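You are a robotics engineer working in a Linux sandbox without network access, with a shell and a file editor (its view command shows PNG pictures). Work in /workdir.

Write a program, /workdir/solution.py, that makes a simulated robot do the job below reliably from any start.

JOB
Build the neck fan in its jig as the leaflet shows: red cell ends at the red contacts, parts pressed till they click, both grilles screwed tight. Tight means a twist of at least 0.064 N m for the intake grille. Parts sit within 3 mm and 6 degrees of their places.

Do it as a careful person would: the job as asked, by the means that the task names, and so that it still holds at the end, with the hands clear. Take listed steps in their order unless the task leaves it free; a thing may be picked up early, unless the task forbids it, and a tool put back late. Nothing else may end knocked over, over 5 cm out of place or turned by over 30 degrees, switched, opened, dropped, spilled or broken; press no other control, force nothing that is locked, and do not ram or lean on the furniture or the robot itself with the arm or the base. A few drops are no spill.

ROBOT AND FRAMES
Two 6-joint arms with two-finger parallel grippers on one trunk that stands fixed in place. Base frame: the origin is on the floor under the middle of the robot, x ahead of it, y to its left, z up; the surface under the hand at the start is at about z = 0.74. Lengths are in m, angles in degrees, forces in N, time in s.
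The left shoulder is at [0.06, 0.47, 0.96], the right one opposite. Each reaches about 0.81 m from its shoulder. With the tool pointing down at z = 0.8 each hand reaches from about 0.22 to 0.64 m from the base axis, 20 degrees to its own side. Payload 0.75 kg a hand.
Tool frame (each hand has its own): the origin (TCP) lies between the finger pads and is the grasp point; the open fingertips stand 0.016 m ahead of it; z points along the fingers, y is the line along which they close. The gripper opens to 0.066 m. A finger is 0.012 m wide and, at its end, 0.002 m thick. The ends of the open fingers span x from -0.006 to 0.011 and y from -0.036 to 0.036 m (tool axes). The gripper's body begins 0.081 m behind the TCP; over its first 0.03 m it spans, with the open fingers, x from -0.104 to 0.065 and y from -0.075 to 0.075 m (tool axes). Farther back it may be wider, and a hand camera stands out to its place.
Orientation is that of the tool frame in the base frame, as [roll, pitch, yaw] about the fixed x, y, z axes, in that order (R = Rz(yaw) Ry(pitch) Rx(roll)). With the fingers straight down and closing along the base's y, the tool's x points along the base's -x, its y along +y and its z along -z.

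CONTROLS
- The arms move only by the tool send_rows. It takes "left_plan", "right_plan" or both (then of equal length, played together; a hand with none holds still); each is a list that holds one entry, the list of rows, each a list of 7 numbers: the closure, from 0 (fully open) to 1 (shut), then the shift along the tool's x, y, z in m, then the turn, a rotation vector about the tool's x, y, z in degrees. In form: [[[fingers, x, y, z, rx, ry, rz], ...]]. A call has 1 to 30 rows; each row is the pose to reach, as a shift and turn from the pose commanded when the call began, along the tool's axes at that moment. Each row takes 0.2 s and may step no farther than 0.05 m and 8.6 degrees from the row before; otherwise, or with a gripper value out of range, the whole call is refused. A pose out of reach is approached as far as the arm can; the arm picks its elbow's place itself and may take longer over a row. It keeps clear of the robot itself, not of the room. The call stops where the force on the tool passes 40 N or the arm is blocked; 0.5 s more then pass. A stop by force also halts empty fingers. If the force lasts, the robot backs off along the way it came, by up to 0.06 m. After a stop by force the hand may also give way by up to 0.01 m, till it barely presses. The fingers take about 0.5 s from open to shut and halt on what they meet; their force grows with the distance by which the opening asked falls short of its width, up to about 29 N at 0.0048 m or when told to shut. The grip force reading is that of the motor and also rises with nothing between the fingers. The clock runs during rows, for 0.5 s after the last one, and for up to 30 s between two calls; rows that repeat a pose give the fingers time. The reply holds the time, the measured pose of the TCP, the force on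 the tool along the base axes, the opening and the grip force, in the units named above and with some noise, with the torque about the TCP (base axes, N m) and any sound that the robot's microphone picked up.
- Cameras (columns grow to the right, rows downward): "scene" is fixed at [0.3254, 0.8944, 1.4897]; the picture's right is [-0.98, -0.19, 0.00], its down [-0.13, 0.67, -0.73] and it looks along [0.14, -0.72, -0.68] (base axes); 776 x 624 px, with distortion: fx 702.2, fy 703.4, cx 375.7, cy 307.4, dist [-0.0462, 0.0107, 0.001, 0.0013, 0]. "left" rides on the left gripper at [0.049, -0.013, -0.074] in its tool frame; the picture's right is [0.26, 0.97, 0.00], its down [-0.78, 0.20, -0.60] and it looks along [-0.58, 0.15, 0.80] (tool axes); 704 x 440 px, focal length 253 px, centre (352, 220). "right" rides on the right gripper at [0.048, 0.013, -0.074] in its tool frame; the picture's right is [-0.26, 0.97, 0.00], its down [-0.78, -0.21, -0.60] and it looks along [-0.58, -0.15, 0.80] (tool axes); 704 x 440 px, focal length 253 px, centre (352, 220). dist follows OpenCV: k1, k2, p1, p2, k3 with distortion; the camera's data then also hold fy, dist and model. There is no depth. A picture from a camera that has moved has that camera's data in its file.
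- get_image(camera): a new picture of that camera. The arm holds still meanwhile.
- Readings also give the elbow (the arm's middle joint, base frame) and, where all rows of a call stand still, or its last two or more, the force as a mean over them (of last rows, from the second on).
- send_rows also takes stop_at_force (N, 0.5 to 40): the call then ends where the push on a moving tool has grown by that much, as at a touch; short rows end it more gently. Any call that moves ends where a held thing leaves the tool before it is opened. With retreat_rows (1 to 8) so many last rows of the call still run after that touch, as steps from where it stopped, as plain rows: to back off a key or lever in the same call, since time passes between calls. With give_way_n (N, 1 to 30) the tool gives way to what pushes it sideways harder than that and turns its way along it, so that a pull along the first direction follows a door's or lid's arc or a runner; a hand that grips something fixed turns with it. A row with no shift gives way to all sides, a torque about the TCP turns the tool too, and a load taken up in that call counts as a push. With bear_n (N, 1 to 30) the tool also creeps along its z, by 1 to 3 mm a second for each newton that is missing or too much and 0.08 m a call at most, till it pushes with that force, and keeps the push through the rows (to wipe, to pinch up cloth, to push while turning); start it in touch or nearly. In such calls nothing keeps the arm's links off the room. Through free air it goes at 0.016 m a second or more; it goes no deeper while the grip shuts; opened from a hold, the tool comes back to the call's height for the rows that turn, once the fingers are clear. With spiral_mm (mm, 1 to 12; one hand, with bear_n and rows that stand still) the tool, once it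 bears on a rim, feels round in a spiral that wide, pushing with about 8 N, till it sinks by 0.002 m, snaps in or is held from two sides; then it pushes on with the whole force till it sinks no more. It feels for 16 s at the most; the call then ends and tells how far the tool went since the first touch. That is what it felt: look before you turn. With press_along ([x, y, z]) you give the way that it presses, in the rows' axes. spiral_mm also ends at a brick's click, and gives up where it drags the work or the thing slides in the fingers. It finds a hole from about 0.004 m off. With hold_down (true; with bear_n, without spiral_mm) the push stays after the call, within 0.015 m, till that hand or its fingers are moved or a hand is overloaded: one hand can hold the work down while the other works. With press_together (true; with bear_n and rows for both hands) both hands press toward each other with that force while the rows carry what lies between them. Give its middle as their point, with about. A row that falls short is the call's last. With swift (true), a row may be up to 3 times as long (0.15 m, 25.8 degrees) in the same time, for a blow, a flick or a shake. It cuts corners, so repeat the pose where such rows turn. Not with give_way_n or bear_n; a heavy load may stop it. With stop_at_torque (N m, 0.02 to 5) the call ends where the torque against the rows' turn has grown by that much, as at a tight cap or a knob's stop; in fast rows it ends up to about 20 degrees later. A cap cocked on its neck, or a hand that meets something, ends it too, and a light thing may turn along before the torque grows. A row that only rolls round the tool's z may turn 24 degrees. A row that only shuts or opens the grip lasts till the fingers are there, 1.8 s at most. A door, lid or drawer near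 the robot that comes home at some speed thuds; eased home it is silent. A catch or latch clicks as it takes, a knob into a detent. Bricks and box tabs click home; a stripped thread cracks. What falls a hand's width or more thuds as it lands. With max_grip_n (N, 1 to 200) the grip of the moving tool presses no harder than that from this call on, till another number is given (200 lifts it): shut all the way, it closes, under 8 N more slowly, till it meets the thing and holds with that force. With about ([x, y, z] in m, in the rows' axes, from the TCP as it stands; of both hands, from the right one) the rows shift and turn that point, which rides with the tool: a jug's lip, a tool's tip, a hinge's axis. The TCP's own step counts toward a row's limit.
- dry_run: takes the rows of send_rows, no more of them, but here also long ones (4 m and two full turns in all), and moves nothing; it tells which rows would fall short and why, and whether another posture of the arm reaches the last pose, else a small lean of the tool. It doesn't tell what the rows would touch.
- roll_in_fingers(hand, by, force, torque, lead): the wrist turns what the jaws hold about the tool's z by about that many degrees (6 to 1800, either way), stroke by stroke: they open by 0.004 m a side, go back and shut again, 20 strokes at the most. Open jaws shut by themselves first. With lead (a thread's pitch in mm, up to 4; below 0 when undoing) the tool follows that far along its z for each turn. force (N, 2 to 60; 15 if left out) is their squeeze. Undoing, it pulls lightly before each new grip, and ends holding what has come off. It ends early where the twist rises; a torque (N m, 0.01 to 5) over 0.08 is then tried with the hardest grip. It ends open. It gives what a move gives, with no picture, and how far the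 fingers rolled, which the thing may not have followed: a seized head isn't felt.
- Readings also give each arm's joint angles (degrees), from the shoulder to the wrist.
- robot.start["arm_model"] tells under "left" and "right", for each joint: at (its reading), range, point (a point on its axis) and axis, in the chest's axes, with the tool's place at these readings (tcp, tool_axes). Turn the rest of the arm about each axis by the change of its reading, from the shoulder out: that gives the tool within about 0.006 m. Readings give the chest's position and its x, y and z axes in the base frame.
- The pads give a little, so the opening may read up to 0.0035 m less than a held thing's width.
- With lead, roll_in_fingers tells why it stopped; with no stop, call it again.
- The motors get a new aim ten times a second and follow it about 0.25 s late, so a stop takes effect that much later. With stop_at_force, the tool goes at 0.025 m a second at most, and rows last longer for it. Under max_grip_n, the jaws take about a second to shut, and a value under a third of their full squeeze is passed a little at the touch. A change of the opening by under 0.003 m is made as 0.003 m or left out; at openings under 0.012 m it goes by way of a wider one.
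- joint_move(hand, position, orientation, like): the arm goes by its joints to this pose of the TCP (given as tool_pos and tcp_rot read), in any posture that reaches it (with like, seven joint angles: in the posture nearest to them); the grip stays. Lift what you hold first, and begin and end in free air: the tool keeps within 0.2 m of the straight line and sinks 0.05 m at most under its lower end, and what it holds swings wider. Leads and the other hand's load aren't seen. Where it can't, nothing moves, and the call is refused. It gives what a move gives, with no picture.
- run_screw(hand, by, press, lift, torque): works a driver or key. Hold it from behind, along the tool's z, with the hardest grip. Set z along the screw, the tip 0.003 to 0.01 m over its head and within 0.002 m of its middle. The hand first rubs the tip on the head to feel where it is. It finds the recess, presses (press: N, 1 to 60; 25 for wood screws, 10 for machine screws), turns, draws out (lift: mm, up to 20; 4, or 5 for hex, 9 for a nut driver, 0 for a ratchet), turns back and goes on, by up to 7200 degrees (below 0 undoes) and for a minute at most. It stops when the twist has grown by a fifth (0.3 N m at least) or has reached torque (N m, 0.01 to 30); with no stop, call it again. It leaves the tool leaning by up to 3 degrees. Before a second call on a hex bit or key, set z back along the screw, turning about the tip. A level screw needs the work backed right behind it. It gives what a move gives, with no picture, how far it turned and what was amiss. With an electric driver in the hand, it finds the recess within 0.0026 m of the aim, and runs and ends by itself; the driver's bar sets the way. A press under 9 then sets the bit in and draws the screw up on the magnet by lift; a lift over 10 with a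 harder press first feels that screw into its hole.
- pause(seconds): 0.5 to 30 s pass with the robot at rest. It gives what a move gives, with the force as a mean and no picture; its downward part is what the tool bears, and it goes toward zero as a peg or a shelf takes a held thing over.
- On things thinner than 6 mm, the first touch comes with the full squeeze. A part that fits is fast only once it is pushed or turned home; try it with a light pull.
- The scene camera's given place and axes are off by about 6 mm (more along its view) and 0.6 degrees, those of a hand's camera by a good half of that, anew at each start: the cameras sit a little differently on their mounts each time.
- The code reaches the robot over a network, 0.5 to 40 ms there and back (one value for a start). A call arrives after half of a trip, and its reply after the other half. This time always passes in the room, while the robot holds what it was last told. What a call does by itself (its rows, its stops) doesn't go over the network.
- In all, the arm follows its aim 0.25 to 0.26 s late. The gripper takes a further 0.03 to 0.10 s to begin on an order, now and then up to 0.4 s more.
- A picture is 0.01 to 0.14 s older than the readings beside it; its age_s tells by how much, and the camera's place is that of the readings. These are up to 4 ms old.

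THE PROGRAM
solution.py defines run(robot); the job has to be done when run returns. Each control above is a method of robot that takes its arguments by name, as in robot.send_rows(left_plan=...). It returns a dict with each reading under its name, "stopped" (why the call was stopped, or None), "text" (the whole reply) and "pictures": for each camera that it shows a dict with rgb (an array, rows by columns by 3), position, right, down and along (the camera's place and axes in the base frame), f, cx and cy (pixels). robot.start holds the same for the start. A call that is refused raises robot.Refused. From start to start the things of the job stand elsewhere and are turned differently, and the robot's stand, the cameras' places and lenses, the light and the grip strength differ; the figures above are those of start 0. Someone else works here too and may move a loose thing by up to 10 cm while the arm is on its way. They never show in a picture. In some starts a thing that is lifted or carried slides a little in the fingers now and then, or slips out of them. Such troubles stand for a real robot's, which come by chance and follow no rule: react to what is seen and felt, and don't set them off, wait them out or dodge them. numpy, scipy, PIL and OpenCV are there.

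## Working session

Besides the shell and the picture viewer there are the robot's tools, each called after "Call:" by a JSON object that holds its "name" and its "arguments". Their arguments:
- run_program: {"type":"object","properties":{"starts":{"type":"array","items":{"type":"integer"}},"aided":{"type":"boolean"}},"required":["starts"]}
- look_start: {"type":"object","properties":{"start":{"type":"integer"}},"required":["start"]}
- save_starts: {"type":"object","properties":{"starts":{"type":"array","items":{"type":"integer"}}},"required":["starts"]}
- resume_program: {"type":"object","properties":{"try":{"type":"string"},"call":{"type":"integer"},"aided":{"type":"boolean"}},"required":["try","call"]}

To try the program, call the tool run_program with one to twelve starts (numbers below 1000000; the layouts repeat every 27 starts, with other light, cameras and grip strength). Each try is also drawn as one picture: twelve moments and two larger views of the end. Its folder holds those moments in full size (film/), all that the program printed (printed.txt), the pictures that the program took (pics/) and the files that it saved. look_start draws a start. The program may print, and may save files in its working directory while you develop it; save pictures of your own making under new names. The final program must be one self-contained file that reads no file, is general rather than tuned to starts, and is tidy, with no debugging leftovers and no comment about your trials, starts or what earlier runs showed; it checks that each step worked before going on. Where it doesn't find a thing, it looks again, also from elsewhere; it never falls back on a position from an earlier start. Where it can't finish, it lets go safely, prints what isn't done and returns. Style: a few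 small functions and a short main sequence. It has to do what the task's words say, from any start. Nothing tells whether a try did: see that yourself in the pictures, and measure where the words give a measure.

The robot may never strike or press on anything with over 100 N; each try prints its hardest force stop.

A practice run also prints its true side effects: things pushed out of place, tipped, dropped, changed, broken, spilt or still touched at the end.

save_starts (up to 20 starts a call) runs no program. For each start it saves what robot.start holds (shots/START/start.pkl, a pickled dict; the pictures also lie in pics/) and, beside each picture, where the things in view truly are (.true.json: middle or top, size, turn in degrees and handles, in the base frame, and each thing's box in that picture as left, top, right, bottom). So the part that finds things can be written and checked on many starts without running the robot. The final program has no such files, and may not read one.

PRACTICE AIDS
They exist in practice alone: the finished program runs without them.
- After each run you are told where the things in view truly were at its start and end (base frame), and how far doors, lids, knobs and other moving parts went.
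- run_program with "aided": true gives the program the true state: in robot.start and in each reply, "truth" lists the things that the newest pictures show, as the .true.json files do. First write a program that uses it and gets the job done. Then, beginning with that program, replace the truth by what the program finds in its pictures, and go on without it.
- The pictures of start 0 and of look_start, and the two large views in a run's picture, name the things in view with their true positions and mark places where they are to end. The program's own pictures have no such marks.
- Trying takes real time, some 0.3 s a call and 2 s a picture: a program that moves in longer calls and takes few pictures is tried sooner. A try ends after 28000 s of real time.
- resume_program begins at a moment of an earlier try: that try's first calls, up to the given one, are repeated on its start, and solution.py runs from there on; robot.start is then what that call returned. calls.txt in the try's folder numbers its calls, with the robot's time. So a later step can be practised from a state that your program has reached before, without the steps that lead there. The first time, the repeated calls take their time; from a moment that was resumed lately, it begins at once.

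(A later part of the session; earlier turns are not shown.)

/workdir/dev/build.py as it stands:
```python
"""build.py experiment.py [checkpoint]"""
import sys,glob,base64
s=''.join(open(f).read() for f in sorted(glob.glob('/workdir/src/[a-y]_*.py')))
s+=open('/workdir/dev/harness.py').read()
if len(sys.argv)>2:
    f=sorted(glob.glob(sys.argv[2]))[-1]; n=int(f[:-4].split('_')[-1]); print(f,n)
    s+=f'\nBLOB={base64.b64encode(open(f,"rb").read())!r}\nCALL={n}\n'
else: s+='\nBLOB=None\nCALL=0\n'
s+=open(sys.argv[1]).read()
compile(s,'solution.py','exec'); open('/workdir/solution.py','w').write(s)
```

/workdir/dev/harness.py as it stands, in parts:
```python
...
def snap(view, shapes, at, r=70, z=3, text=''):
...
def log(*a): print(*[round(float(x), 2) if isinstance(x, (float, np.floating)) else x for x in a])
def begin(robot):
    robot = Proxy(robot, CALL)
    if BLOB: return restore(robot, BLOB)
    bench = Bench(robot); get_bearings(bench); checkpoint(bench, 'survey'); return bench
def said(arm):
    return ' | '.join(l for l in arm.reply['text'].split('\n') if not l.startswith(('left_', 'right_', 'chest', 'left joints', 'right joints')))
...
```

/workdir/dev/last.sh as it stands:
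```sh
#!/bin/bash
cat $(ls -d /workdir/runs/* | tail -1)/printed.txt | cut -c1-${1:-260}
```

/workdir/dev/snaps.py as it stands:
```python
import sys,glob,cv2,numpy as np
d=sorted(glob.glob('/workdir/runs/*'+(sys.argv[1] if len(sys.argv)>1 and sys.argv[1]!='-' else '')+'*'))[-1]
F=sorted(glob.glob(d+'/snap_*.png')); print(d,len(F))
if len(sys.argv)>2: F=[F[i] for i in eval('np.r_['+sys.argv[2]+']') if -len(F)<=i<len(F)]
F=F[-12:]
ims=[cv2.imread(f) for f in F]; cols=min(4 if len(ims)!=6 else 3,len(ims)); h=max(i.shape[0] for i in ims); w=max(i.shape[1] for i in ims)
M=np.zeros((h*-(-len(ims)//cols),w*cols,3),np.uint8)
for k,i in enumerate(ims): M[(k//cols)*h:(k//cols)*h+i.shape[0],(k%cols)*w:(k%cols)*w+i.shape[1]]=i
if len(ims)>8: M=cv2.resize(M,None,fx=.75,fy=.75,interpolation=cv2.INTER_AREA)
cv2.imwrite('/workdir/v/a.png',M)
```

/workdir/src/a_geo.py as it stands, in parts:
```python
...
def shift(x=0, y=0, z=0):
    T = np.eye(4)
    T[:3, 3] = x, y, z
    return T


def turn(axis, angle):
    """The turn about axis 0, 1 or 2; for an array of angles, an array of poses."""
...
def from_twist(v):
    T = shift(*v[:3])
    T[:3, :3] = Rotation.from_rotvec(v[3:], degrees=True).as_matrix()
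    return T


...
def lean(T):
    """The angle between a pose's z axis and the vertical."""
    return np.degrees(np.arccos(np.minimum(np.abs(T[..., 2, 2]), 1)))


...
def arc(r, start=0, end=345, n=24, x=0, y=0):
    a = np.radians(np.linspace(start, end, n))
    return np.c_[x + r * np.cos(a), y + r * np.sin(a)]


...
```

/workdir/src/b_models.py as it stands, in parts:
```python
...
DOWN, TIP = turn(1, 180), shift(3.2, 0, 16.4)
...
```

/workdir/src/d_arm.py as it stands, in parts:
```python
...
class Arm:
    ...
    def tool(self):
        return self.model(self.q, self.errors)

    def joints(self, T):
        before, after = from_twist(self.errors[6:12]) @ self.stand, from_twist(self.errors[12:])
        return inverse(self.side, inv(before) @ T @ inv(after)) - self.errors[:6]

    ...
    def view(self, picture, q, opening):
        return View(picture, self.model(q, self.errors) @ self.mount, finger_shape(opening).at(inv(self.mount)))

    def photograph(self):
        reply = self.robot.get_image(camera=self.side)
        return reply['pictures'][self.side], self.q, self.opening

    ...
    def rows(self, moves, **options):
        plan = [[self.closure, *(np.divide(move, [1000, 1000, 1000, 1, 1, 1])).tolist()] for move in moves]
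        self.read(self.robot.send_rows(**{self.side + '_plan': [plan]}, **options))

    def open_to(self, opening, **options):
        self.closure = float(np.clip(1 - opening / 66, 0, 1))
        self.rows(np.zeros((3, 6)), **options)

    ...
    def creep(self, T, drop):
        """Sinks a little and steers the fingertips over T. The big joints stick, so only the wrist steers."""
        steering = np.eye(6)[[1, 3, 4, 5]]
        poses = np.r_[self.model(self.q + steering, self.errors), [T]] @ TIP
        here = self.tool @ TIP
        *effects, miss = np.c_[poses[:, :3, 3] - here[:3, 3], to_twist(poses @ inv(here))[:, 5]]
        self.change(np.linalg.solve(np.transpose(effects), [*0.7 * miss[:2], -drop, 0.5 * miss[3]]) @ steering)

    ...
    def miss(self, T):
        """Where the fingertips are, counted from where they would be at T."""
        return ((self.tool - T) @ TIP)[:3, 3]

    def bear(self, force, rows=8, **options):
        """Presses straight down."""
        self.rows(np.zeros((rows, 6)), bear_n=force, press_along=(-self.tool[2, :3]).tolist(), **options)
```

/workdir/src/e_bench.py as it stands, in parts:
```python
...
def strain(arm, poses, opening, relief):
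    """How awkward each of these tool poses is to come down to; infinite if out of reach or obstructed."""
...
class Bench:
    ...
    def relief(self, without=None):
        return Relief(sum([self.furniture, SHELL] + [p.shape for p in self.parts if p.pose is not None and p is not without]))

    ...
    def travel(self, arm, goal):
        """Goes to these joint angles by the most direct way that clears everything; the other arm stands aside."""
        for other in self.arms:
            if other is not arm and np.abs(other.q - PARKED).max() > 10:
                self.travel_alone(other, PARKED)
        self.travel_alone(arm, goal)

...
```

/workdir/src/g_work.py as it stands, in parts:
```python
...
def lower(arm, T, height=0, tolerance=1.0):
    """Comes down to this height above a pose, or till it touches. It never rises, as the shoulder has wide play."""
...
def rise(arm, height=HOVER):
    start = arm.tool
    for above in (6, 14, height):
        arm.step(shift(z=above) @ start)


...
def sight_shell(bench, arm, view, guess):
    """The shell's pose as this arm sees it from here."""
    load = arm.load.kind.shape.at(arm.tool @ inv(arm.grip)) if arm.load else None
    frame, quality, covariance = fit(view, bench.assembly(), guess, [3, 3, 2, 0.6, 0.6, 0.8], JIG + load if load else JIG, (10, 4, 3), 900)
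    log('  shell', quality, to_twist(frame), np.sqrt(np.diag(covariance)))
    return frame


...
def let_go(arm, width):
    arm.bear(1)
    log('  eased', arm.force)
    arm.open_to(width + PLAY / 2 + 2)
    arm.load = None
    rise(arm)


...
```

Call:
{"name": "resume_program", "arguments": {"try": "031_start2", "call": 1118}}

```text
start 2: the program ran to its end; ended at 1881 s after 126 calls; force stops 0; side effects: none; picture: runs/032_start2/film.png
truly, at the start (base frame, m): blower motor middle [0.502, -0.107, 0.745], turned 146.0 degrees; white impeller middle [0.324, -0.132, 0.749], turned 173.0 degrees; purple cell middle [0.31, 0.344, 0.754], turned -92.0 degrees; charge board middle [0.361, 0.248, 0.748], turned -135.0 degrees; socket cover middle [0.505, 0.26, 0.749], turned -90.0 degrees; intake grille middle [0.488, -0.166, 0.745], turned -92.0 degrees; blower motor middle [0.302, -0.211, 0.745], turned -140.0 degrees; white impeller middle [0.411, -0.204, 0.749], turned 155.0 degrees; purple cell middle [0.308, 0.3, 0.754], turned -92.0 degrees; switch board middle [0.252, -0.275, 0.746], turned -100.0 degrees; button cover middle [0.454, 0.423, 0.749], turned -118.0 degrees; intake grille middle [0.337, -0.318, 0.745], turned -15.0 degrees; orange button middle [0.281, -0.018, 0.745], turned 13.0 degrees; neck pad middle [0.577, -0.243, 0.747], turned -102.0 degrees; neck fan shell middle [0.454, 0.07, 0.765], turned -90.0 degrees; cell cradle middle [0.309, 0.323, 0.744], turned -92.0 degrees
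truly, at the end (base frame, m): white impeller middle [0.37, 0.136, 0.762], turned 134.0 degrees; socket cover middle [0.425, 0.136, 0.767], turned -90.0 degrees; intake grille middle [0.37, 0.136, 0.781], turned -146.0 degrees; white impeller middle [0.37, 0.004, 0.762], turned 109.0 degrees; switch board middle [0.489, 0.005, 0.769], turned 90.0 degrees; button cover middle [0.425, 0.004, 0.767], turned -90.0 degrees; intake grille middle [0.37, 0.004, 0.781], turned -31.0 degrees; orange button middle [0.489, 0.005, 0.782], turned 163.0 degrees; neck pad middle [0.539, 0.071, 0.769], turned -90.0 degrees; neck fan shell middle [0.454, 0.071, 0.765], turned -90.0 degrees; cell cradle middle [0.309, 0.322, 0.744], turned -92.0 degrees; leaflet middle [0.75, 0.095, 0.873], turned -83.0 degrees
5 0.8/3.8/5 0.7/3.8/8
touch [ 0.63 -0.35  0.75] [ 4.8 -3.   7.8]
  bear 10 [ 1.62 -1.84  1.01] [ 2.5 -1.2 11.8] t: 1760.5
  bear 15 [ 1.75 -1.95  0.92] [-0.4  1.  17. ] t: 1762.6
  bear 20 [ 1.84 -1.96  0.94] [-4.7  4.5 19.8] t: 1764.7
  bear 25 [ 2.04 -1.97  0.86] [-7.1  6.3 27.2] t: 1766.8
  bear 30 [ 2.41 -2.06  0.65] [-11.2   9.6  31.3] t: 1768.9
  shell 0.75 [ 1.32  0.97  1.29 -0.03  0.22 -0.84] [0.16 0.39 0.8  0.26 0.32 0.21]
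   lower -3 1.8/9.8/-2 1.4/10.2/-2 0.6/10.4/-1 2.4/10.0/-0 1.8/9.5/0 0.1/7.2/1 0.4/7.1/1 0.6/4.5/1 1.5/4.1/0 1.9/3.7/4 2.0/3.6/6
touch [ 1.78 -0.88  0.6 ] [-8.   5.7  6.1]
  bear 10 [ 1.79 -0.68  0.3 ] [-9.8  7.1 11.4] t: 1792.9
  bear 15 [ 3.64 -1.91  0.31] [-10.1   6.7  16.1] t: 1795.0
  bear 20 [ 3.77 -1.92  0.22] [-5.1  3.2 19.7] t: 1797.1
  bear 25 [ 3.97 -1.92  0.12] [-11.1   7.2  26.8] t: 1799.2
  bear 30 [ 5.54 -3.48  0.15] [-17.5  11.8  32. ] t: 1801.3
  shell 0.64 [ 1.26  0.54  0.75 -0.19 -0.06 -0.51] [0.2  0.42 0.73 0.27 0.28 0.17]
CHECKPOINT padded 1189
== button right True 24.07 24.0 [118.8 -66.   35.5]
  sight button 0.87 0.8 [ 0.09  0.27  2.52  0.03 -0.05  0.  ]
   lower 12.39 1.8/10.3/1 1.6/7.5/1 0.2/4.1/2 1.6/-0.5/1
  sight button 0.83 0.78 [-0.2  -0.34  1.85  0.08 -0.09  0.  ]
   lower 0.5 2.5/7.8/2 2.3/5.2/1 2.5/2.8/1 1.2/2.4/1 0.5/-0.2/1
  closed 12.0 14.2 32.9
  lifted 12.0
  load 0.68 0.81 [-1.86  0.91  2.71 -0.04 -5.29 -0.23]
  shell 0.82 [-0.75  0.94  0.15  0.04 -0.28  0.05] [0.1  0.13 0.21 0.16 0.21 0.06]
  offset [-0.86 -3.82 48.38 -6.48  1.07 -0.07]
   lower 14 4.2/13.8/-2 1.1/14.5/-1 1.3/15.1/-1 1.7/11.5/-0 0.6/12.9/-0 2.1/13.7/2 2.0/13.3/0 1.4/8.1/1 1.2/4.7/1 0.6/0.3/1
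  load 0.78 0.85 [-1.17 -0.66  2.07 -0.19 -0.19 -0.14]
  shell 0.83 [-0.47  0.96 -0.08  0.03 -0.09 -0.06] [0.08 0.12 0.17 0.12 0.17 0.06]
  offset [-1.26 -0.44 12.55 -0.71  0.01  0.28]
   lower 8.5 1.3/4.0/1 1.8/4.9/2 2.2/4.3/1 0.4/-1.0/2
CHECKPOINT above13 1231
   lower -3 0.4/10.5/2 0.3/8.5/2 0.4/5.2/2 0.4/4.0/5 0.9/3.7/7
  touch [0.8  0.36 0.7 ] [-8.1 -7.3  6.7] t: 1865.6
    [ 1236 heard: snap ]
  bear 10 [ 1.39  1.07 -0.  ] [-8.  -7.8 12.7] t: 1867.7 | heard: snap
  load 0.79 0.8 [-0.34 -0.14  0.49 -0.   -0.38 -0.06]
  shell 0.78 [ 0.27  1.19  0.24  0.01 -0.17  0.07] [0.09 0.12 0.16 0.13 0.17 0.06]
  offset [ 0.41  0.43 -1.1  -0.41 -0.09 -0.26]
  eased [-2.4 -1.6  0.7]
  shell 0.8 [-0.19  0.51  0.07  0.05 -0.2   0.1 ] [0.1  0.16 0.23 0.17 0.17 0.07]
  INSPECT 0.86 [118.99 -65.83  31.67  -0.26   0.39   0.  ]
CHECKPOINT done13 1244
```

```bash
cd /workdir; dev/last.sh 200 | head -32; python dev/snaps.py - "0,1,2,3,4,5,6,7,8,9"
```

```text
grip [163.76  49.05  26.92]
   lower 0.5 2.0/7.9/1 2.6/2.0/1 0.4/1.4/1 0.7/0.5/1
closed 24.0
  shell 0.77 [ 0.07  0.39  0.08  0.26 -0.3  -0.14] [0.23 0.39 0.58 0.2  0.25 0.16]
pull [ 0.63 -0.89  1.07] [ 5.9 -4.4 -0.5] 24.0 t: 1715.7
pull [ 1.41 -1.07  2.55] [10.1 -8.  -5. ] 24.0 t: 1716.6
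pull [ 1.97 -1.65 10.57] [ 4.1 -2.5 -5.4] 24.0 t: 1717.5
pull [ 4.4  -3.04 19.99] [ 6.3 -3.5 -6. ] 24.0 t: 1718.4
pull [ 6.96 -4.98 32.13] [ 4.6 -2.1 -5.4] 24.0 t: 1719.3
  shell 0.19 [-0.05 -1.21 -0.68  0.1   0.28  0.45] [0.51 0.9  0.87 0.51 0.45 0.5 ]
   lower -3 3.0/13.0/1 2.6/12.3/2 1.8/11.0/4 1.6/10.5/6
down [ 0.99 -1.27  7.48] [-6.8  5.1  6.5]
  bear 6 [ 0.65 -1.19  7.19] [-4.   3.9  4.8] t: 1730.4
  bear 10 [ 0.21 -0.42  0.98] [-2.2  1.8  6.2] t: 1732.5
  bear 14 [ 1.54 -1.43  0.69] [-3.6  2.7 14.4] t: 1734.6
  eased [ 1.  -0.6 -2.1]
   lower -3 13.9/10.8/-0 4.8/9.8/0 0.6/7.7/1 0.5/7.9/0 0.6/4.5/2 0.6/3.8/5 0.8/3.8/5 0.7/3.8/8
touch [ 0.63 -0.35  0.75] [ 4.8 -3.   7.8]
  bear 10 [ 1.62 -1.84  1.01] [ 2.5 -1.2 11.8] t: 1760.5
  bear 15 [ 1.75 -1.95  0.92] [-0.4  1.  17. ] t: 1762.6
  bear 20 [ 1.84 -1.96  0.94] [-4.7  4.5 19.8] t: 1764.7
  bear 25 [ 2.04 -1.97  0.86] [-7.1  6.3 27.2] t: 1766.8
  bear 30 [ 2.41 -2.06  0.65] [-11.2   9.6  31.3] t: 1768.9
  shell 0.75 [ 1.32  0.97  1.29 -0.03  0.22 -0.84] [0.16 0.39 0.8  0.26 0.32 0.21]
   lower -3 1.8/9.8/-2 1.4/10.2/-2 0.6/10.4/-1 2.4/10.0/-0 1.8/9.5/0 0.1/7.2/1 0.4/7.1/1 0.6/4.5/1 1.5/4.1/0 1.9/3.7/4 2.0/3.6/6
touch [ 1.78 -0.88  0.6 ] [-8.   5.7  6.1]
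  bear 10 [ 1.79 -0.68  0.3 ] [-9.8  7.1 11.4] t: 1792.9
  bear 15 [ 3.64 -1.91  0.31] [-10.1   6.7  16.1] t: 1795.0
  bear 20 [ 3.77 -1.92  0.22] [-5.1  3.2 19.7] t: 1797.1
  bear 25 [ 3.97 -1.92  0.12] [-11.1   7.2  26.8] t: 1799.2
  bear 30 [ 5.54 -3.48  0.15] [-17.5  11.8  32. ] t: 1801.3
  shell 0.64 [ 1.26  0.54  0.75 -0.19 -0.06 -0.51] [0.2  0.42 0.73 0.27 0.28 0.17]
/workdir/runs/032_start2 10
```

View /workdir/v/a.png

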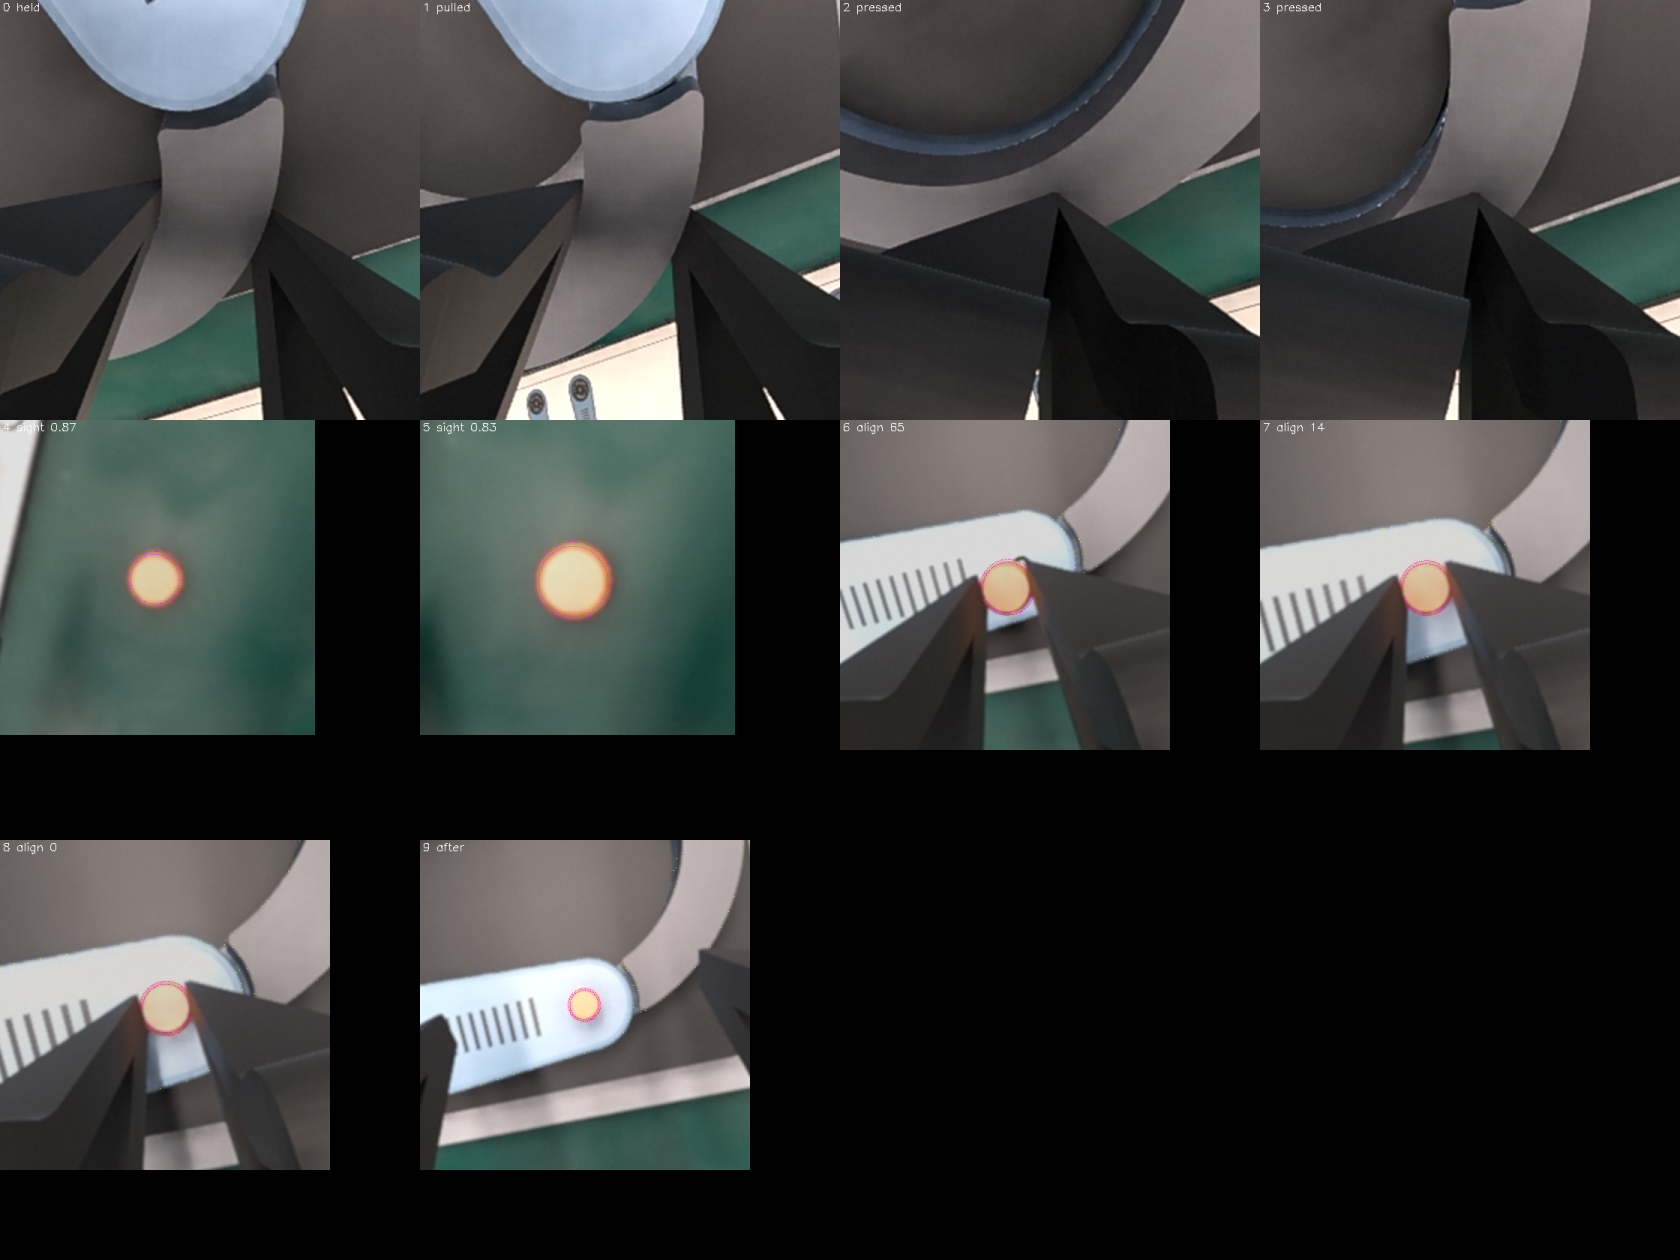

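```bash
cd /workdir/dev; cat > x7.py <<'E'
def run(robot):
    bench=begin(robot); arm=bench.arms[0]; part=bench.parts[12]
    holds=[h for h,w in part.kind.holds if abs((part.goal@h@TIP)[1,3])<3]
    P=np.array([part.goal@h for h in holds]); c=strain(arm,P,36,bench.relief(without=part)); log(c)
    T=P[c.argmin()]; log('grip',(T@TIP)[:3,3],lean(T))
    def pic(t):
        v=arm.view(*arm.photograph()); X=sight_shell(bench,arm,v,np.eye(4)); snap(v,[],(arm.tool@TIP)[:3,3],200,2,t)
    arm.open_to(24+14); bench.travel(arm,arm.joints(shift(z=40)@T)); lower(arm,T,0.5); arm.open_to(0); log('closed',arm.opening); pic('held')
    S=arm.tool
    for k in range(7):
        d=-arm.tool[2,:3]*-2.5
        arm.rows([[*d/2,0,0,0],[*d,0,0,0]]); log('pull',arm.miss(S),arm.force,arm.opening,said(arm))
        if k in(2,4,6): pic('pulled')
    lower(arm,T,-3,1); log('down',arm.miss(T),arm.force)
    for f in (6,10,14,20,28): arm.bear(f); log('  bear', f, arm.miss(T), arm.force, said(arm))
    pic('again')
    let_go(arm,24)
E
python build.py x7.py '/workdir/runs/032_start2/ck_padded*'; grep -h -A12 '"neck pad"\|"orange button"' /workdir/shots/2/pics/*scene.true.json | tr -d '\n ' | cut -c1-600
```

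```text
/workdir/runs/032_start2/ck_padded_1189.pkl 1189
{"time_s":0.0,"things":[{"name":"blowermotor","centre":[0.502,-0.107,0.745],"size":[0.022,0.022,0.01],"yaw":146.0,"tilt":0,"foot_top_z":[0.74,0.75],"box":[457,345,470,358]},{"name":"whiteimpeller","centre":[0.324,-0.132,0.749],"size":[0.044,0.044,0.019],"yaw":173.0,"tilt":0,"foot_top_z":[0.74,0.758],"box":[363,385,391,414]},{"name":"purplecell","centre":[0.31,0.344,0.754],"size":[0.018,0.065,0.018],"yaw":-92.0,"tilt":8,"foot_top_z":[0.744,0.765],"box":[234,221,270,239]},{"name":"chargeboard","centre":[0.361,0.248,0.748],"size":[0.023,0.019,0.016],"yaw":-135.0,"tilt":0,"foot_top_z":[0.74,0.756]
```

Call:
{"name": "resume_program", "arguments": {"try": "032_start2", "call": 1189}}

```text
start 2: the program ran to its end; ended at 1860 s after 41 calls; force stops 1, the hardest at 40 N; side effects: none; picture: runs/033_start2/film.png
truly, at the start (base frame, m): blower motor middle [0.502, -0.107, 0.745], turned 146.0 degrees; white impeller middle [0.324, -0.132, 0.749], turned 173.0 degrees; purple cell middle [0.31, 0.344, 0.754], turned -92.0 degrees; charge board middle [0.361, 0.248, 0.748], turned -135.0 degrees; socket cover middle [0.505, 0.26, 0.749], turned -90.0 degrees; intake grille middle [0.488, -0.166, 0.745], turned -92.0 degrees; blower motor middle [0.302, -0.211, 0.745], turned -140.0 degrees; white impeller middle [0.411, -0.204, 0.749], turned 155.0 degrees; purple cell middle [0.308, 0.3, 0.754], turned -92.0 degrees; switch board middle [0.252, -0.275, 0.746], turned -100.0 degrees; button cover middle [0.454, 0.423, 0.749], turned -118.0 degrees; intake grille middle [0.337, -0.318, 0.745], turned -15.0 degrees; orange button middle [0.281, -0.018, 0.745], turned 13.0 degrees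; neck pad middle [0.577, -0.243, 0.747], turned -102.0 degrees; neck fan shell middle [0.454, 0.07, 0.765], turned -90.0 degrees; cell cradle middle [0.309, 0.323, 0.744], turned -92.0 degrees
truly, at the end (base frame, m): charge board middle [0.49, 0.136, 0.764], turned -91.0 degrees; socket cover middle [0.426, 0.136, 0.767], turned -91.0 degrees; intake grille middle [0.371, 0.137, 0.781], turned -146.0 degrees; white impeller middle [0.37, 0.005, 0.762], turned 109.0 degrees; switch board middle [0.489, 0.004, 0.769], turned 90.0 degrees; button cover middle [0.425, 0.004, 0.767], turned -91.0 degrees; intake grille middle [0.37, 0.005, 0.781], turned -31.0 degrees; neck pad middle [0.539, 0.069, 0.769], turned -91.0 degrees; neck fan shell middle [0.454, 0.07, 0.765], turned -90.0 degrees; leaflet middle [0.75, 0.095, 0.873], turned -83.0 degrees; cell cradle middle [0.309, 0.322, 0.744], turned -92.0 degrees
[2.95 1.92 1.77  inf  inf  inf  inf  inf  inf  inf  inf  inf  inf  inf  inf  inf  inf  inf  inf 2.46 3.08 4.88]
grip [185.6    0.    27.72] 24.0
   lower 0.5 1.1/8.1/1 0.2/6.1/0 0.6/2.9/2 0.6/-0.2/2
closed 24.0
  shell 0.76 [ 0.91  1.31  1.14  0.03  0.16 -0.22] [0.14 0.23 0.43 0.22 0.21 0.12]
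pull [-0.1  0.  -0. ] [ 2.2 -2.7  1.5] 24.0 t: 1824.0
pull [-0.14 -0.11  0.01] [-7.9  1.9 -1.9] 24.0 t: 1824.9
pull [-0.35 -0.01  0.01] [ 3.4 -4.6 -3.1] 24.0 t: 1825.8
  shell 0.75 [ 0.45  1.9   1.76  0.3   0.34 -0.37] [0.14 0.23 0.4  0.19 0.21 0.12]
pull [-0.45 -0.11  0.01] [ 6.4 -6.4 -4.2] 24.0 t: 1826.9
pull [-0.43 -0.01  0.  ] [ 5.1 -5.7 -3.9] 24.0 t: 1827.8
  shell 0.76 [ 0.46  1.47  1.38  0.06  0.24 -0.28] [0.14 0.23 0.43 0.22 0.21 0.12]
pull [-0.89  0.19  0.08] [ 6.7 -6.  -5.9] 24.0 t: 1828.9
pull [-1.11  0.18  0.39] [ 3.6 -5.6 -7.3] 24.0 t: 1829.8
  shell 0.69 [-0.08  0.92  1.45 -0.12  0.11 -0.02] [0.15 0.32 0.45 0.2  0.23 0.15]
   lower -3 0.4/3.8/-7 0.4/4.1/-6 0.4/4.6/-4 0.4/4.7/-2 0.3/4.8/-0 0.3/4.4/0 0.2/3.3/1 0.2/3.3/4 1.4/3.5/5 1.3/3.3/10
down [ 1.08 -0.77  0.34] [ 0.7 -0.8 10. ]
  bear 6 [ 1.12 -0.89  0.39] [ 1.8 -1.1  8.7] t: 1840.1
  bear 10 [ 1.27 -0.89  0.32] [-2.9  2.8 12.7] t: 1842.2
  bear 14 [ 1.37 -0.91  0.25] [-8.8  6.  15.4] t: 1844.4
  bear 20 [ 1.49 -1.04  0.22] [-16.2  10.6  22.1] t: 1846.5
  bear 28 [ 1.33 -1.22  0.03] [0.9 1.2 4.6] t: 1848.0 | stops so far: 1, the hardest at 40 N | stopped in row 6 (left hand): the force on the tool passed its limit at 40 N (the readings are from after the stop); the commanded pose is now the measured one
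  shell 0.72 [ 1.38  0.95  0.89 -0.4   0.2  -0.43] [0.21 0.41 0.74 0.29 0.31 0.18]
  eased [-0.5  1.4  5.6]
```

```bash
cd /workdir/dev; cat > x7.py <<'E'
def run(robot):
    bench=begin(robot); arm=bench.arms[0]; part=bench.parts[12]; part.fitted=False
    holds=[h for h,w in part.kind.holds if abs((part.goal@h@TIP)[1,3])<3]
    P=np.array([part.goal@h for h in holds]); c=strain(arm,P,36,bench.relief(without=part)); log(c)
    T=P[c.argmin()]; log('grip',(T@TIP)[:3,3],lean(T))
    def pic(t):
        v=arm.view(*arm.photograph()); X=sight_shell(bench,arm,v,np.eye(4)); snap(v,[],(arm.tool@TIP)[:3,3],200,2,t)
    arm.open_to(24+14); bench.travel(arm,arm.joints(shift(z=40)@T)); lower(arm,T,0.5); arm.open_to(0); log('closed',arm.opening); pic('held')
    arm.load=part; arm.grip=inv(part.goal)@arm.tool
    S=arm.tool
    for k in range(20):
        d=-arm.tool[2,:3]*-2.5
        arm.rows([[*d/2,0,0,0],[*d,0,0,0]]); log('pull',arm.miss(S),arm.force,arm.opening)
        if arm.miss(S)[2]>1.5: pic('pulled %.1f'%arm.miss(S)[2])
        if arm.miss(S)[2]>9: break
    lower(arm,T,-3,1); log('down',arm.miss(T),arm.force)
    for f in (6,10,14,20): arm.bear(f); log('  bear', f, arm.miss(T), arm.force, said(arm))
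    let_go(arm,24)
E
python build.py x7.py '/workdir/runs/032_start2/ck_padded*'
```

```text
/workdir/runs/032_start2/ck_padded_1189.pkl 1189
```

Call:
{"name": "resume_program", "arguments": {"try": "032_start2", "call": 1189}}

```text
start 2: the program ran to its end; ended at 1869 s after 52 calls; force stops 0; side effects: none; picture: runs/034_start2/film.png
truly, at the start (base frame, m): blower motor middle [0.502, -0.107, 0.745], turned 146.0 degrees; white impeller middle [0.324, -0.132, 0.749], turned 173.0 degrees; purple cell middle [0.31, 0.344, 0.754], turned -92.0 degrees; charge board middle [0.361, 0.248, 0.748], turned -135.0 degrees; socket cover middle [0.505, 0.26, 0.749], turned -90.0 degrees; intake grille middle [0.488, -0.166, 0.745], turned -92.0 degrees; blower motor middle [0.302, -0.211, 0.745], turned -140.0 degrees; white impeller middle [0.411, -0.204, 0.749], turned 155.0 degrees; purple cell middle [0.308, 0.3, 0.754], turned -92.0 degrees; switch board middle [0.252, -0.275, 0.746], turned -100.0 degrees; button cover middle [0.454, 0.423, 0.749], turned -118.0 degrees; intake grille middle [0.337, -0.318, 0.745], turned -15.0 degrees; orange button middle [0.281, -0.018, 0.745], turned 13.0 degrees; neck pad middle [0.577, -0.243, 0.747], turned -102.0 degrees; neck fan shell middle [0.454, 0.07, 0.765], turned -90.0 degrees; cell cradle middle [0.309, 0.323, 0.744], turned -92.0 degrees
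truly, at the end (base frame, m): socket cover middle [0.424, 0.137, 0.767], turned -90.0 degrees; intake grille middle [0.369, 0.137, 0.781], turned -146.0 degrees; white impeller middle [0.369, 0.005, 0.762], turned 109.0 degrees; switch board middle [0.488, 0.005, 0.769], turned 90.0 degrees; button cover middle [0.424, 0.005, 0.767], turned -90.0 degrees; intake grille middle [0.369, 0.005, 0.781], turned -31.0 degrees; neck pad middle [0.538, 0.071, 0.769], turned -90.0 degrees; neck fan shell middle [0.453, 0.071, 0.765], turned -90.0 degrees; leaflet middle [0.75, 0.095, 0.873], turned -83.0 degrees; cell cradle middle [0.309, 0.322, 0.744], turned -92.0 degrees
[2.95 1.92 1.77  inf  inf  inf  inf  inf  inf  inf  inf  inf  inf  inf  inf  inf  inf  inf  inf 2.46 3.08 4.88]
grip [185.6    0.    27.72] 24.0
   lower 0.5 1.0/12.6/2 1.8/5.9/0 1.1/2.1/3 0.0/1.5/2 0.5/-0.1/2
closed 23.6
  shell 0.33 [ 2.45  1.2   1.83  0.28 -0.48  0.17] [0.18 0.39 0.58 0.25 0.36 0.24]
pull [-0.1  0.  -0. ] [ 4.1 -3.6  2.3] 23.6
pull [-0.1  0.   0.1] [ 4.3 -3.1  0.5] 23.6
pull [-0.19  0.1   0.1 ] [ 5.3 -4.  -1.1] 23.6
pull [-0.42  0.29  0.1 ] [ 7.5 -5.8 -1.5] 23.6
pull [-0.73  0.71  0.07] [ 9.  -6.9 -3.8] 23.6
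pull [-1.03  1.02  0.14] [13.6 -9.9 -5.9] 23.6
pull [-1.44  1.22  0.24] [ 6.8 -8.4 -7.3] 23.6
pull [-1.57  1.15  0.47] [ 6.7 -6.8 -6.3] 23.6
pull [-1.58  1.24  1.88] [ 7.  -6.7 -8.2] 23.6
  shell 0.54 [ 0.3   0.16  2.89 -0.3  -0.01  0.53] [0.2  0.43 0.74 0.24 0.37 0.22]
pull [-1.85  1.04  3.85] [ 5.8 -7.4 -9.3] 24.0
  shell 0.6 [ 0.19 -0.09  2.41 -0.75 -0.44  0.36] [0.21 0.24 0.35 0.3  0.3  0.21]
pull [-2.11  1.12  6.57] [ 7.1 -6.  -8.9] 24.0
  shell 0.62 [ 0.02  0.74  3.26 -0.34 -0.68 -0.16] [0.23 0.27 0.39 0.32 0.35 0.24]
pull [-2.43  0.92  8.87] [ 7.7 -8.1 -9.5] 24.0
  shell 0.48 [-0.21  0.06  2.43  0.56 -0.25 -0.68] [0.28 0.26 0.37 0.33 0.4  0.27]
pull [-2.23  2.64 12.59] [ 5.1 -4.6 -7. ] 24.0
  shell 0.47 [-1.07 -0.85  0.89 -0.24 -0.4  -0.73] [0.35 0.28 0.46 0.38 0.44 0.3 ]
   lower -3 1.2/15.4/-5 0.5/16.2/-3 0.8/15.7/-2 1.5/15.7/-1 1.3/15.9/-0 1.7/15.4/-0 1.3/13.1/-0 1.2/12.5/1 0.6/8.4/0 0.4/6.6/2 0.5/4.7/3 0.6/4.6/5 1.1/4.5/6
down [ 0.8 -0.7  1.5] [-5.6  3.2  6.4]
  bear 6 [ 0.78 -0.81  1.5 ] [-4.7  2.5  8.1] t: 1851.1
  bear 10 [ 1.27 -1.53  1.38] [-8.7  6.1 11.9] t: 1853.2
  bear 14 [ 1.39 -1.65  1.42] [-11.5   7.7  15.7] t: 1855.3
  bear 20 [ 1.51 -1.88  1.28] [-10.2   9.   21.7] t: 1857.4
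  eased [-0.7 -0.7  1.2]
```

```bash
cd /workdir; python dev/snaps.py -
```

```text
/workdir/runs/034_start2 6
```

View /workdir/v/a.png

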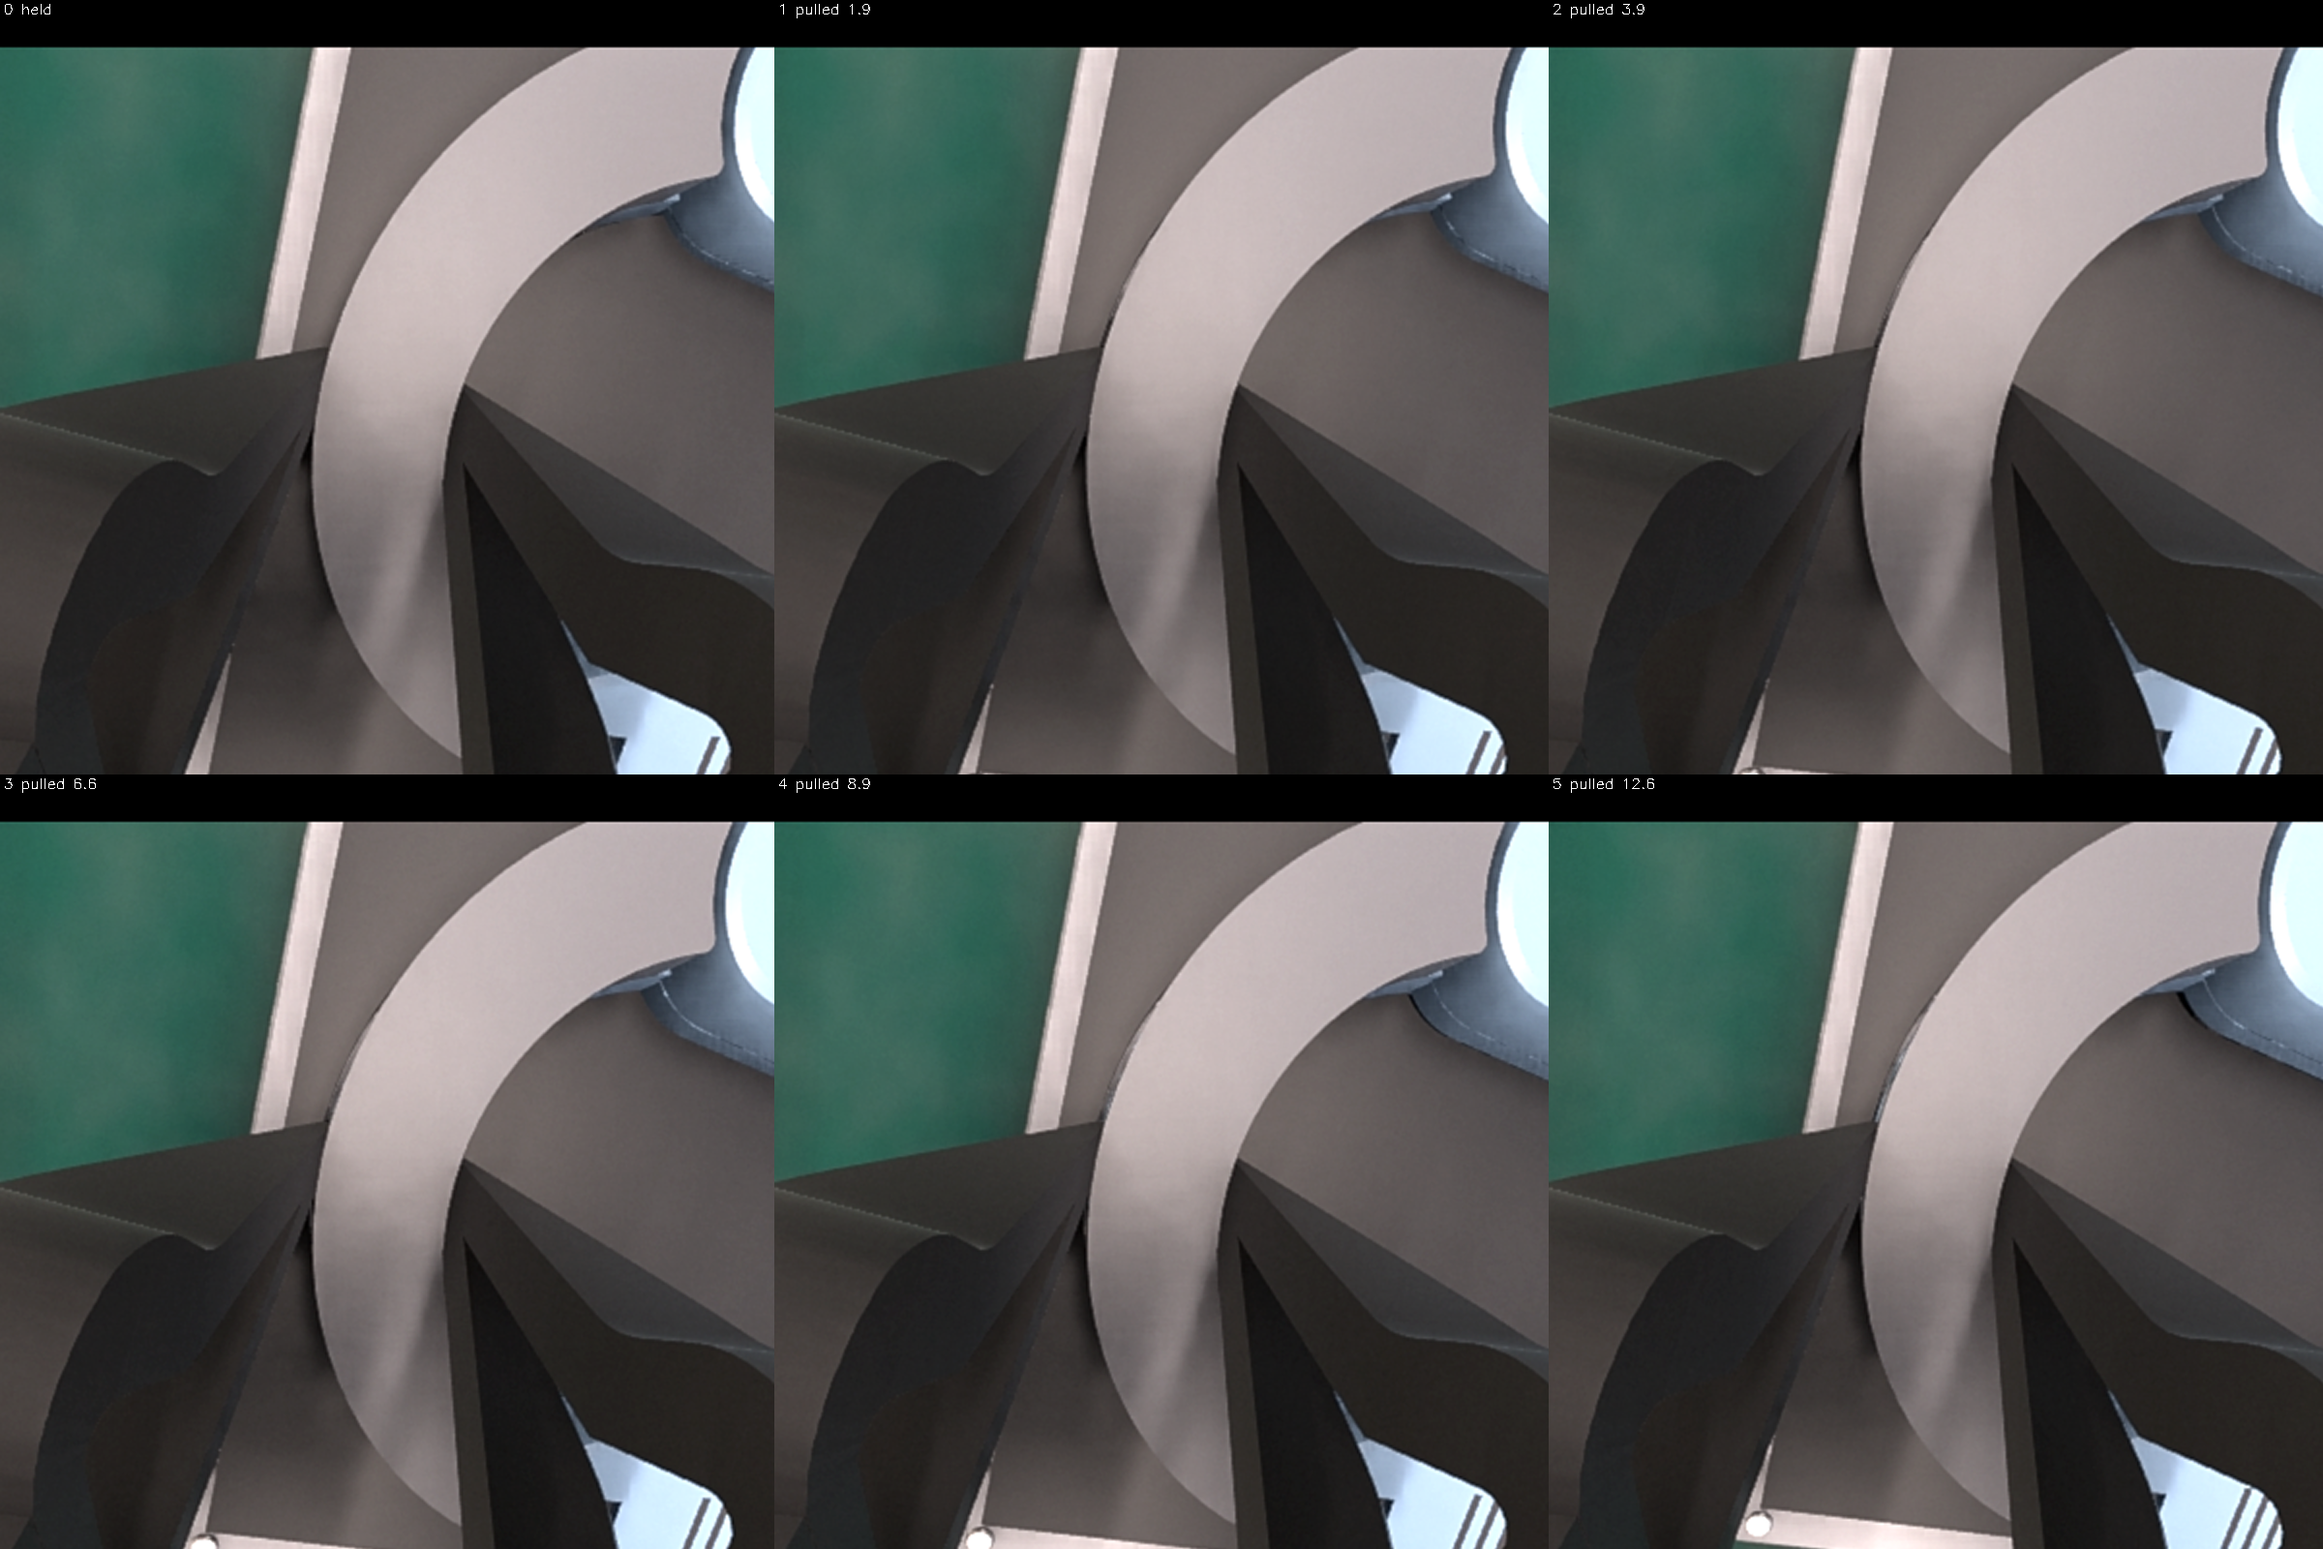

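```bash
cd /workdir/dev; cat > x7.py <<'E'
def run(robot):
    bench=begin(robot); arm=bench.arms[0]; part=bench.parts[12]
    shell=from_twist(np.array([0.8,1.16,0.54,0.39,-0.11,-0.54])); T=shell@part.goal@arm.grip
    for k in range(14):
        arm.creep(T,1.5); log(arm.miss(T),arm.force,said(arm))
        if arm.force[2]>9: break
    for f in (10,14,20): arm.bear(f); log('  bear', f, arm.miss(T), arm.force, said(arm))
E
python build.py x7.py '/workdir/runs/031_start2/ck_above12*'
```

```text
/workdir/runs/031_start2/ck_above12_1100.pkl 1100
```

Call:
{"name": "resume_program", "arguments": {"try": "031_start2", "call": 1100}}

```text
start 2: the program ran to its end; ended at 1690 s after 16 calls; force stops 0; side effects: neck pad is still touched; picture: runs/035_start2/film.png
truly, at the start (base frame, m): blower motor middle [0.502, -0.107, 0.745], turned 146.0 degrees; white impeller middle [0.324, -0.132, 0.749], turned 173.0 degrees; purple cell middle [0.31, 0.344, 0.754], turned -92.0 degrees; charge board middle [0.361, 0.248, 0.748], turned -135.0 degrees; socket cover middle [0.505, 0.26, 0.749], turned -90.0 degrees; intake grille middle [0.488, -0.166, 0.745], turned -92.0 degrees; blower motor middle [0.302, -0.211, 0.745], turned -140.0 degrees; white impeller middle [0.411, -0.204, 0.749], turned 155.0 degrees; purple cell middle [0.308, 0.3, 0.754], turned -92.0 degrees; switch board middle [0.252, -0.275, 0.746], turned -100.0 degrees; button cover middle [0.454, 0.423, 0.749], turned -118.0 degrees; intake grille middle [0.337, -0.318, 0.745], turned -15.0 degrees; orange button middle [0.281, -0.018, 0.745], turned 13.0 degrees; neck pad middle [0.577, -0.243, 0.747], turned -102.0 degrees; neck fan shell middle [0.454, 0.07,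 0.765], turned -90.0 degrees; cell cradle middle [0.309, 0.323, 0.744], turned -92.0 degrees
truly, at the end (base frame, m): white impeller middle [0.371, 0.137, 0.762], turned 133.0 degrees; socket cover middle [0.426, 0.136, 0.767], turned -91.0 degrees; intake grille middle [0.371, 0.137, 0.781], turned -146.0 degrees; white impeller middle [0.37, 0.005, 0.762], turned 109.0 degrees; switch board middle [0.489, 0.004, 0.769], turned 90.0 degrees; button cover middle [0.425, 0.004, 0.767], turned -91.0 degrees; intake grille middle [0.37, 0.005, 0.781], turned -31.0 degrees; neck pad middle [0.539, 0.069, 0.77], turned -91.0 degrees; neck fan shell middle [0.454, 0.07, 0.765], turned -90.0 degrees; leaflet middle [0.75, 0.095, 0.873], turned -83.0 degrees; cell cradle middle [0.309, 0.322, 0.744], turned -92.0 degrees
[-0.54  0.9   6.11] [-4.9  2.9  1.6] t: 1672.9
[-0.52  0.04  5.96] [-6.9  4.8  2.2] t: 1673.8
[0.31 0.48 3.14] [-5.8  4.1  1.2] t: 1674.7
[0.42 0.48 2.04] [-2.6  1.9  1.1] t: 1675.6
[0.66 0.1  1.43] [-2.8  1.6  0.9] t: 1676.5
[ 0.68 -0.23  0.85] [-4.1  2.2  3.4] t: 1677.4
[ 0.78 -0.25  0.47] [-5.9  4.4  5.7] t: 1678.3
[ 0.78 -0.25  0.47] [-8.4  6.3  5.5] t: 1679.2
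[ 0.77 -0.15  0.47] [-0.9  2.1  7.1] t: 1680.1
[ 0.8  -0.17  0.48] [-8.2  7.   7.1] t: 1681.0
[ 0.79 -0.19  0.39] [-3.1  3.   7.5] t: 1681.9
[ 0.79 -0.11  0.11] [-7.1  5.4  8.8] t: 1682.9
[ 0.79 -0.11  0.01] [-2.   4.1  9.8] t: 1683.8
  bear 10 [ 0.69 -0.14 -0.47] [-3.5  3.5 11.1] t: 1685.9
  bear 14 [ 0.82 -0.14 -0.67] [-6.5  5.8 15.1] t: 1688.0
  bear 20 [ 0.91 -0.17 -0.95] [-8.8  7.1 22. ] t: 1690.1
```

```bash
cd /workdir/dev; cat > x7.py <<'E'
def run(robot):
    bench=begin(robot); arm=bench.arms[0]; part=bench.parts[12]
    T=arm.tool
    for a in (0,-38,38):
        x,y=arc(62,a,a,1,119.6)[0]
        P=np.array([shift(x,y,36.5)@turn(2,yaw)@turn(1,-t)@DOWN@inv(TIP) for yaw in range(0,360,15) for t in (-16,-8,0,8,16,24,32)])
        c=strain(arm,P,0,bench.relief(without=part)); P=P[c.argmin()]; log('cost',c.min(),lean(P))
        bench.travel(arm,arm.joints(shift(z=40)@P)); lower(arm,P,-3,2); log('touch',arm.miss(P),arm.force)
        arm.bear(15)
        for k in range(14):
            f=arm.force; d=arm.tool[:3,:3].T@np.array([*np.clip(f[:2]*0.15,-1.5,1.5),-2.5])
            arm.rows([[*d/2,0,0,0],[*d,0,0,0]]); log('  push',arm.miss(P),arm.force,said(arm)[:60])
            if arm.reply['stopped']: break
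        arm.bear(1); rise(arm,40)
E
python build.py x7.py '/workdir/runs/032_start2/ck_padded*'
```

```text
/workdir/runs/032_start2/ck_padded_1189.pkl 1189
```

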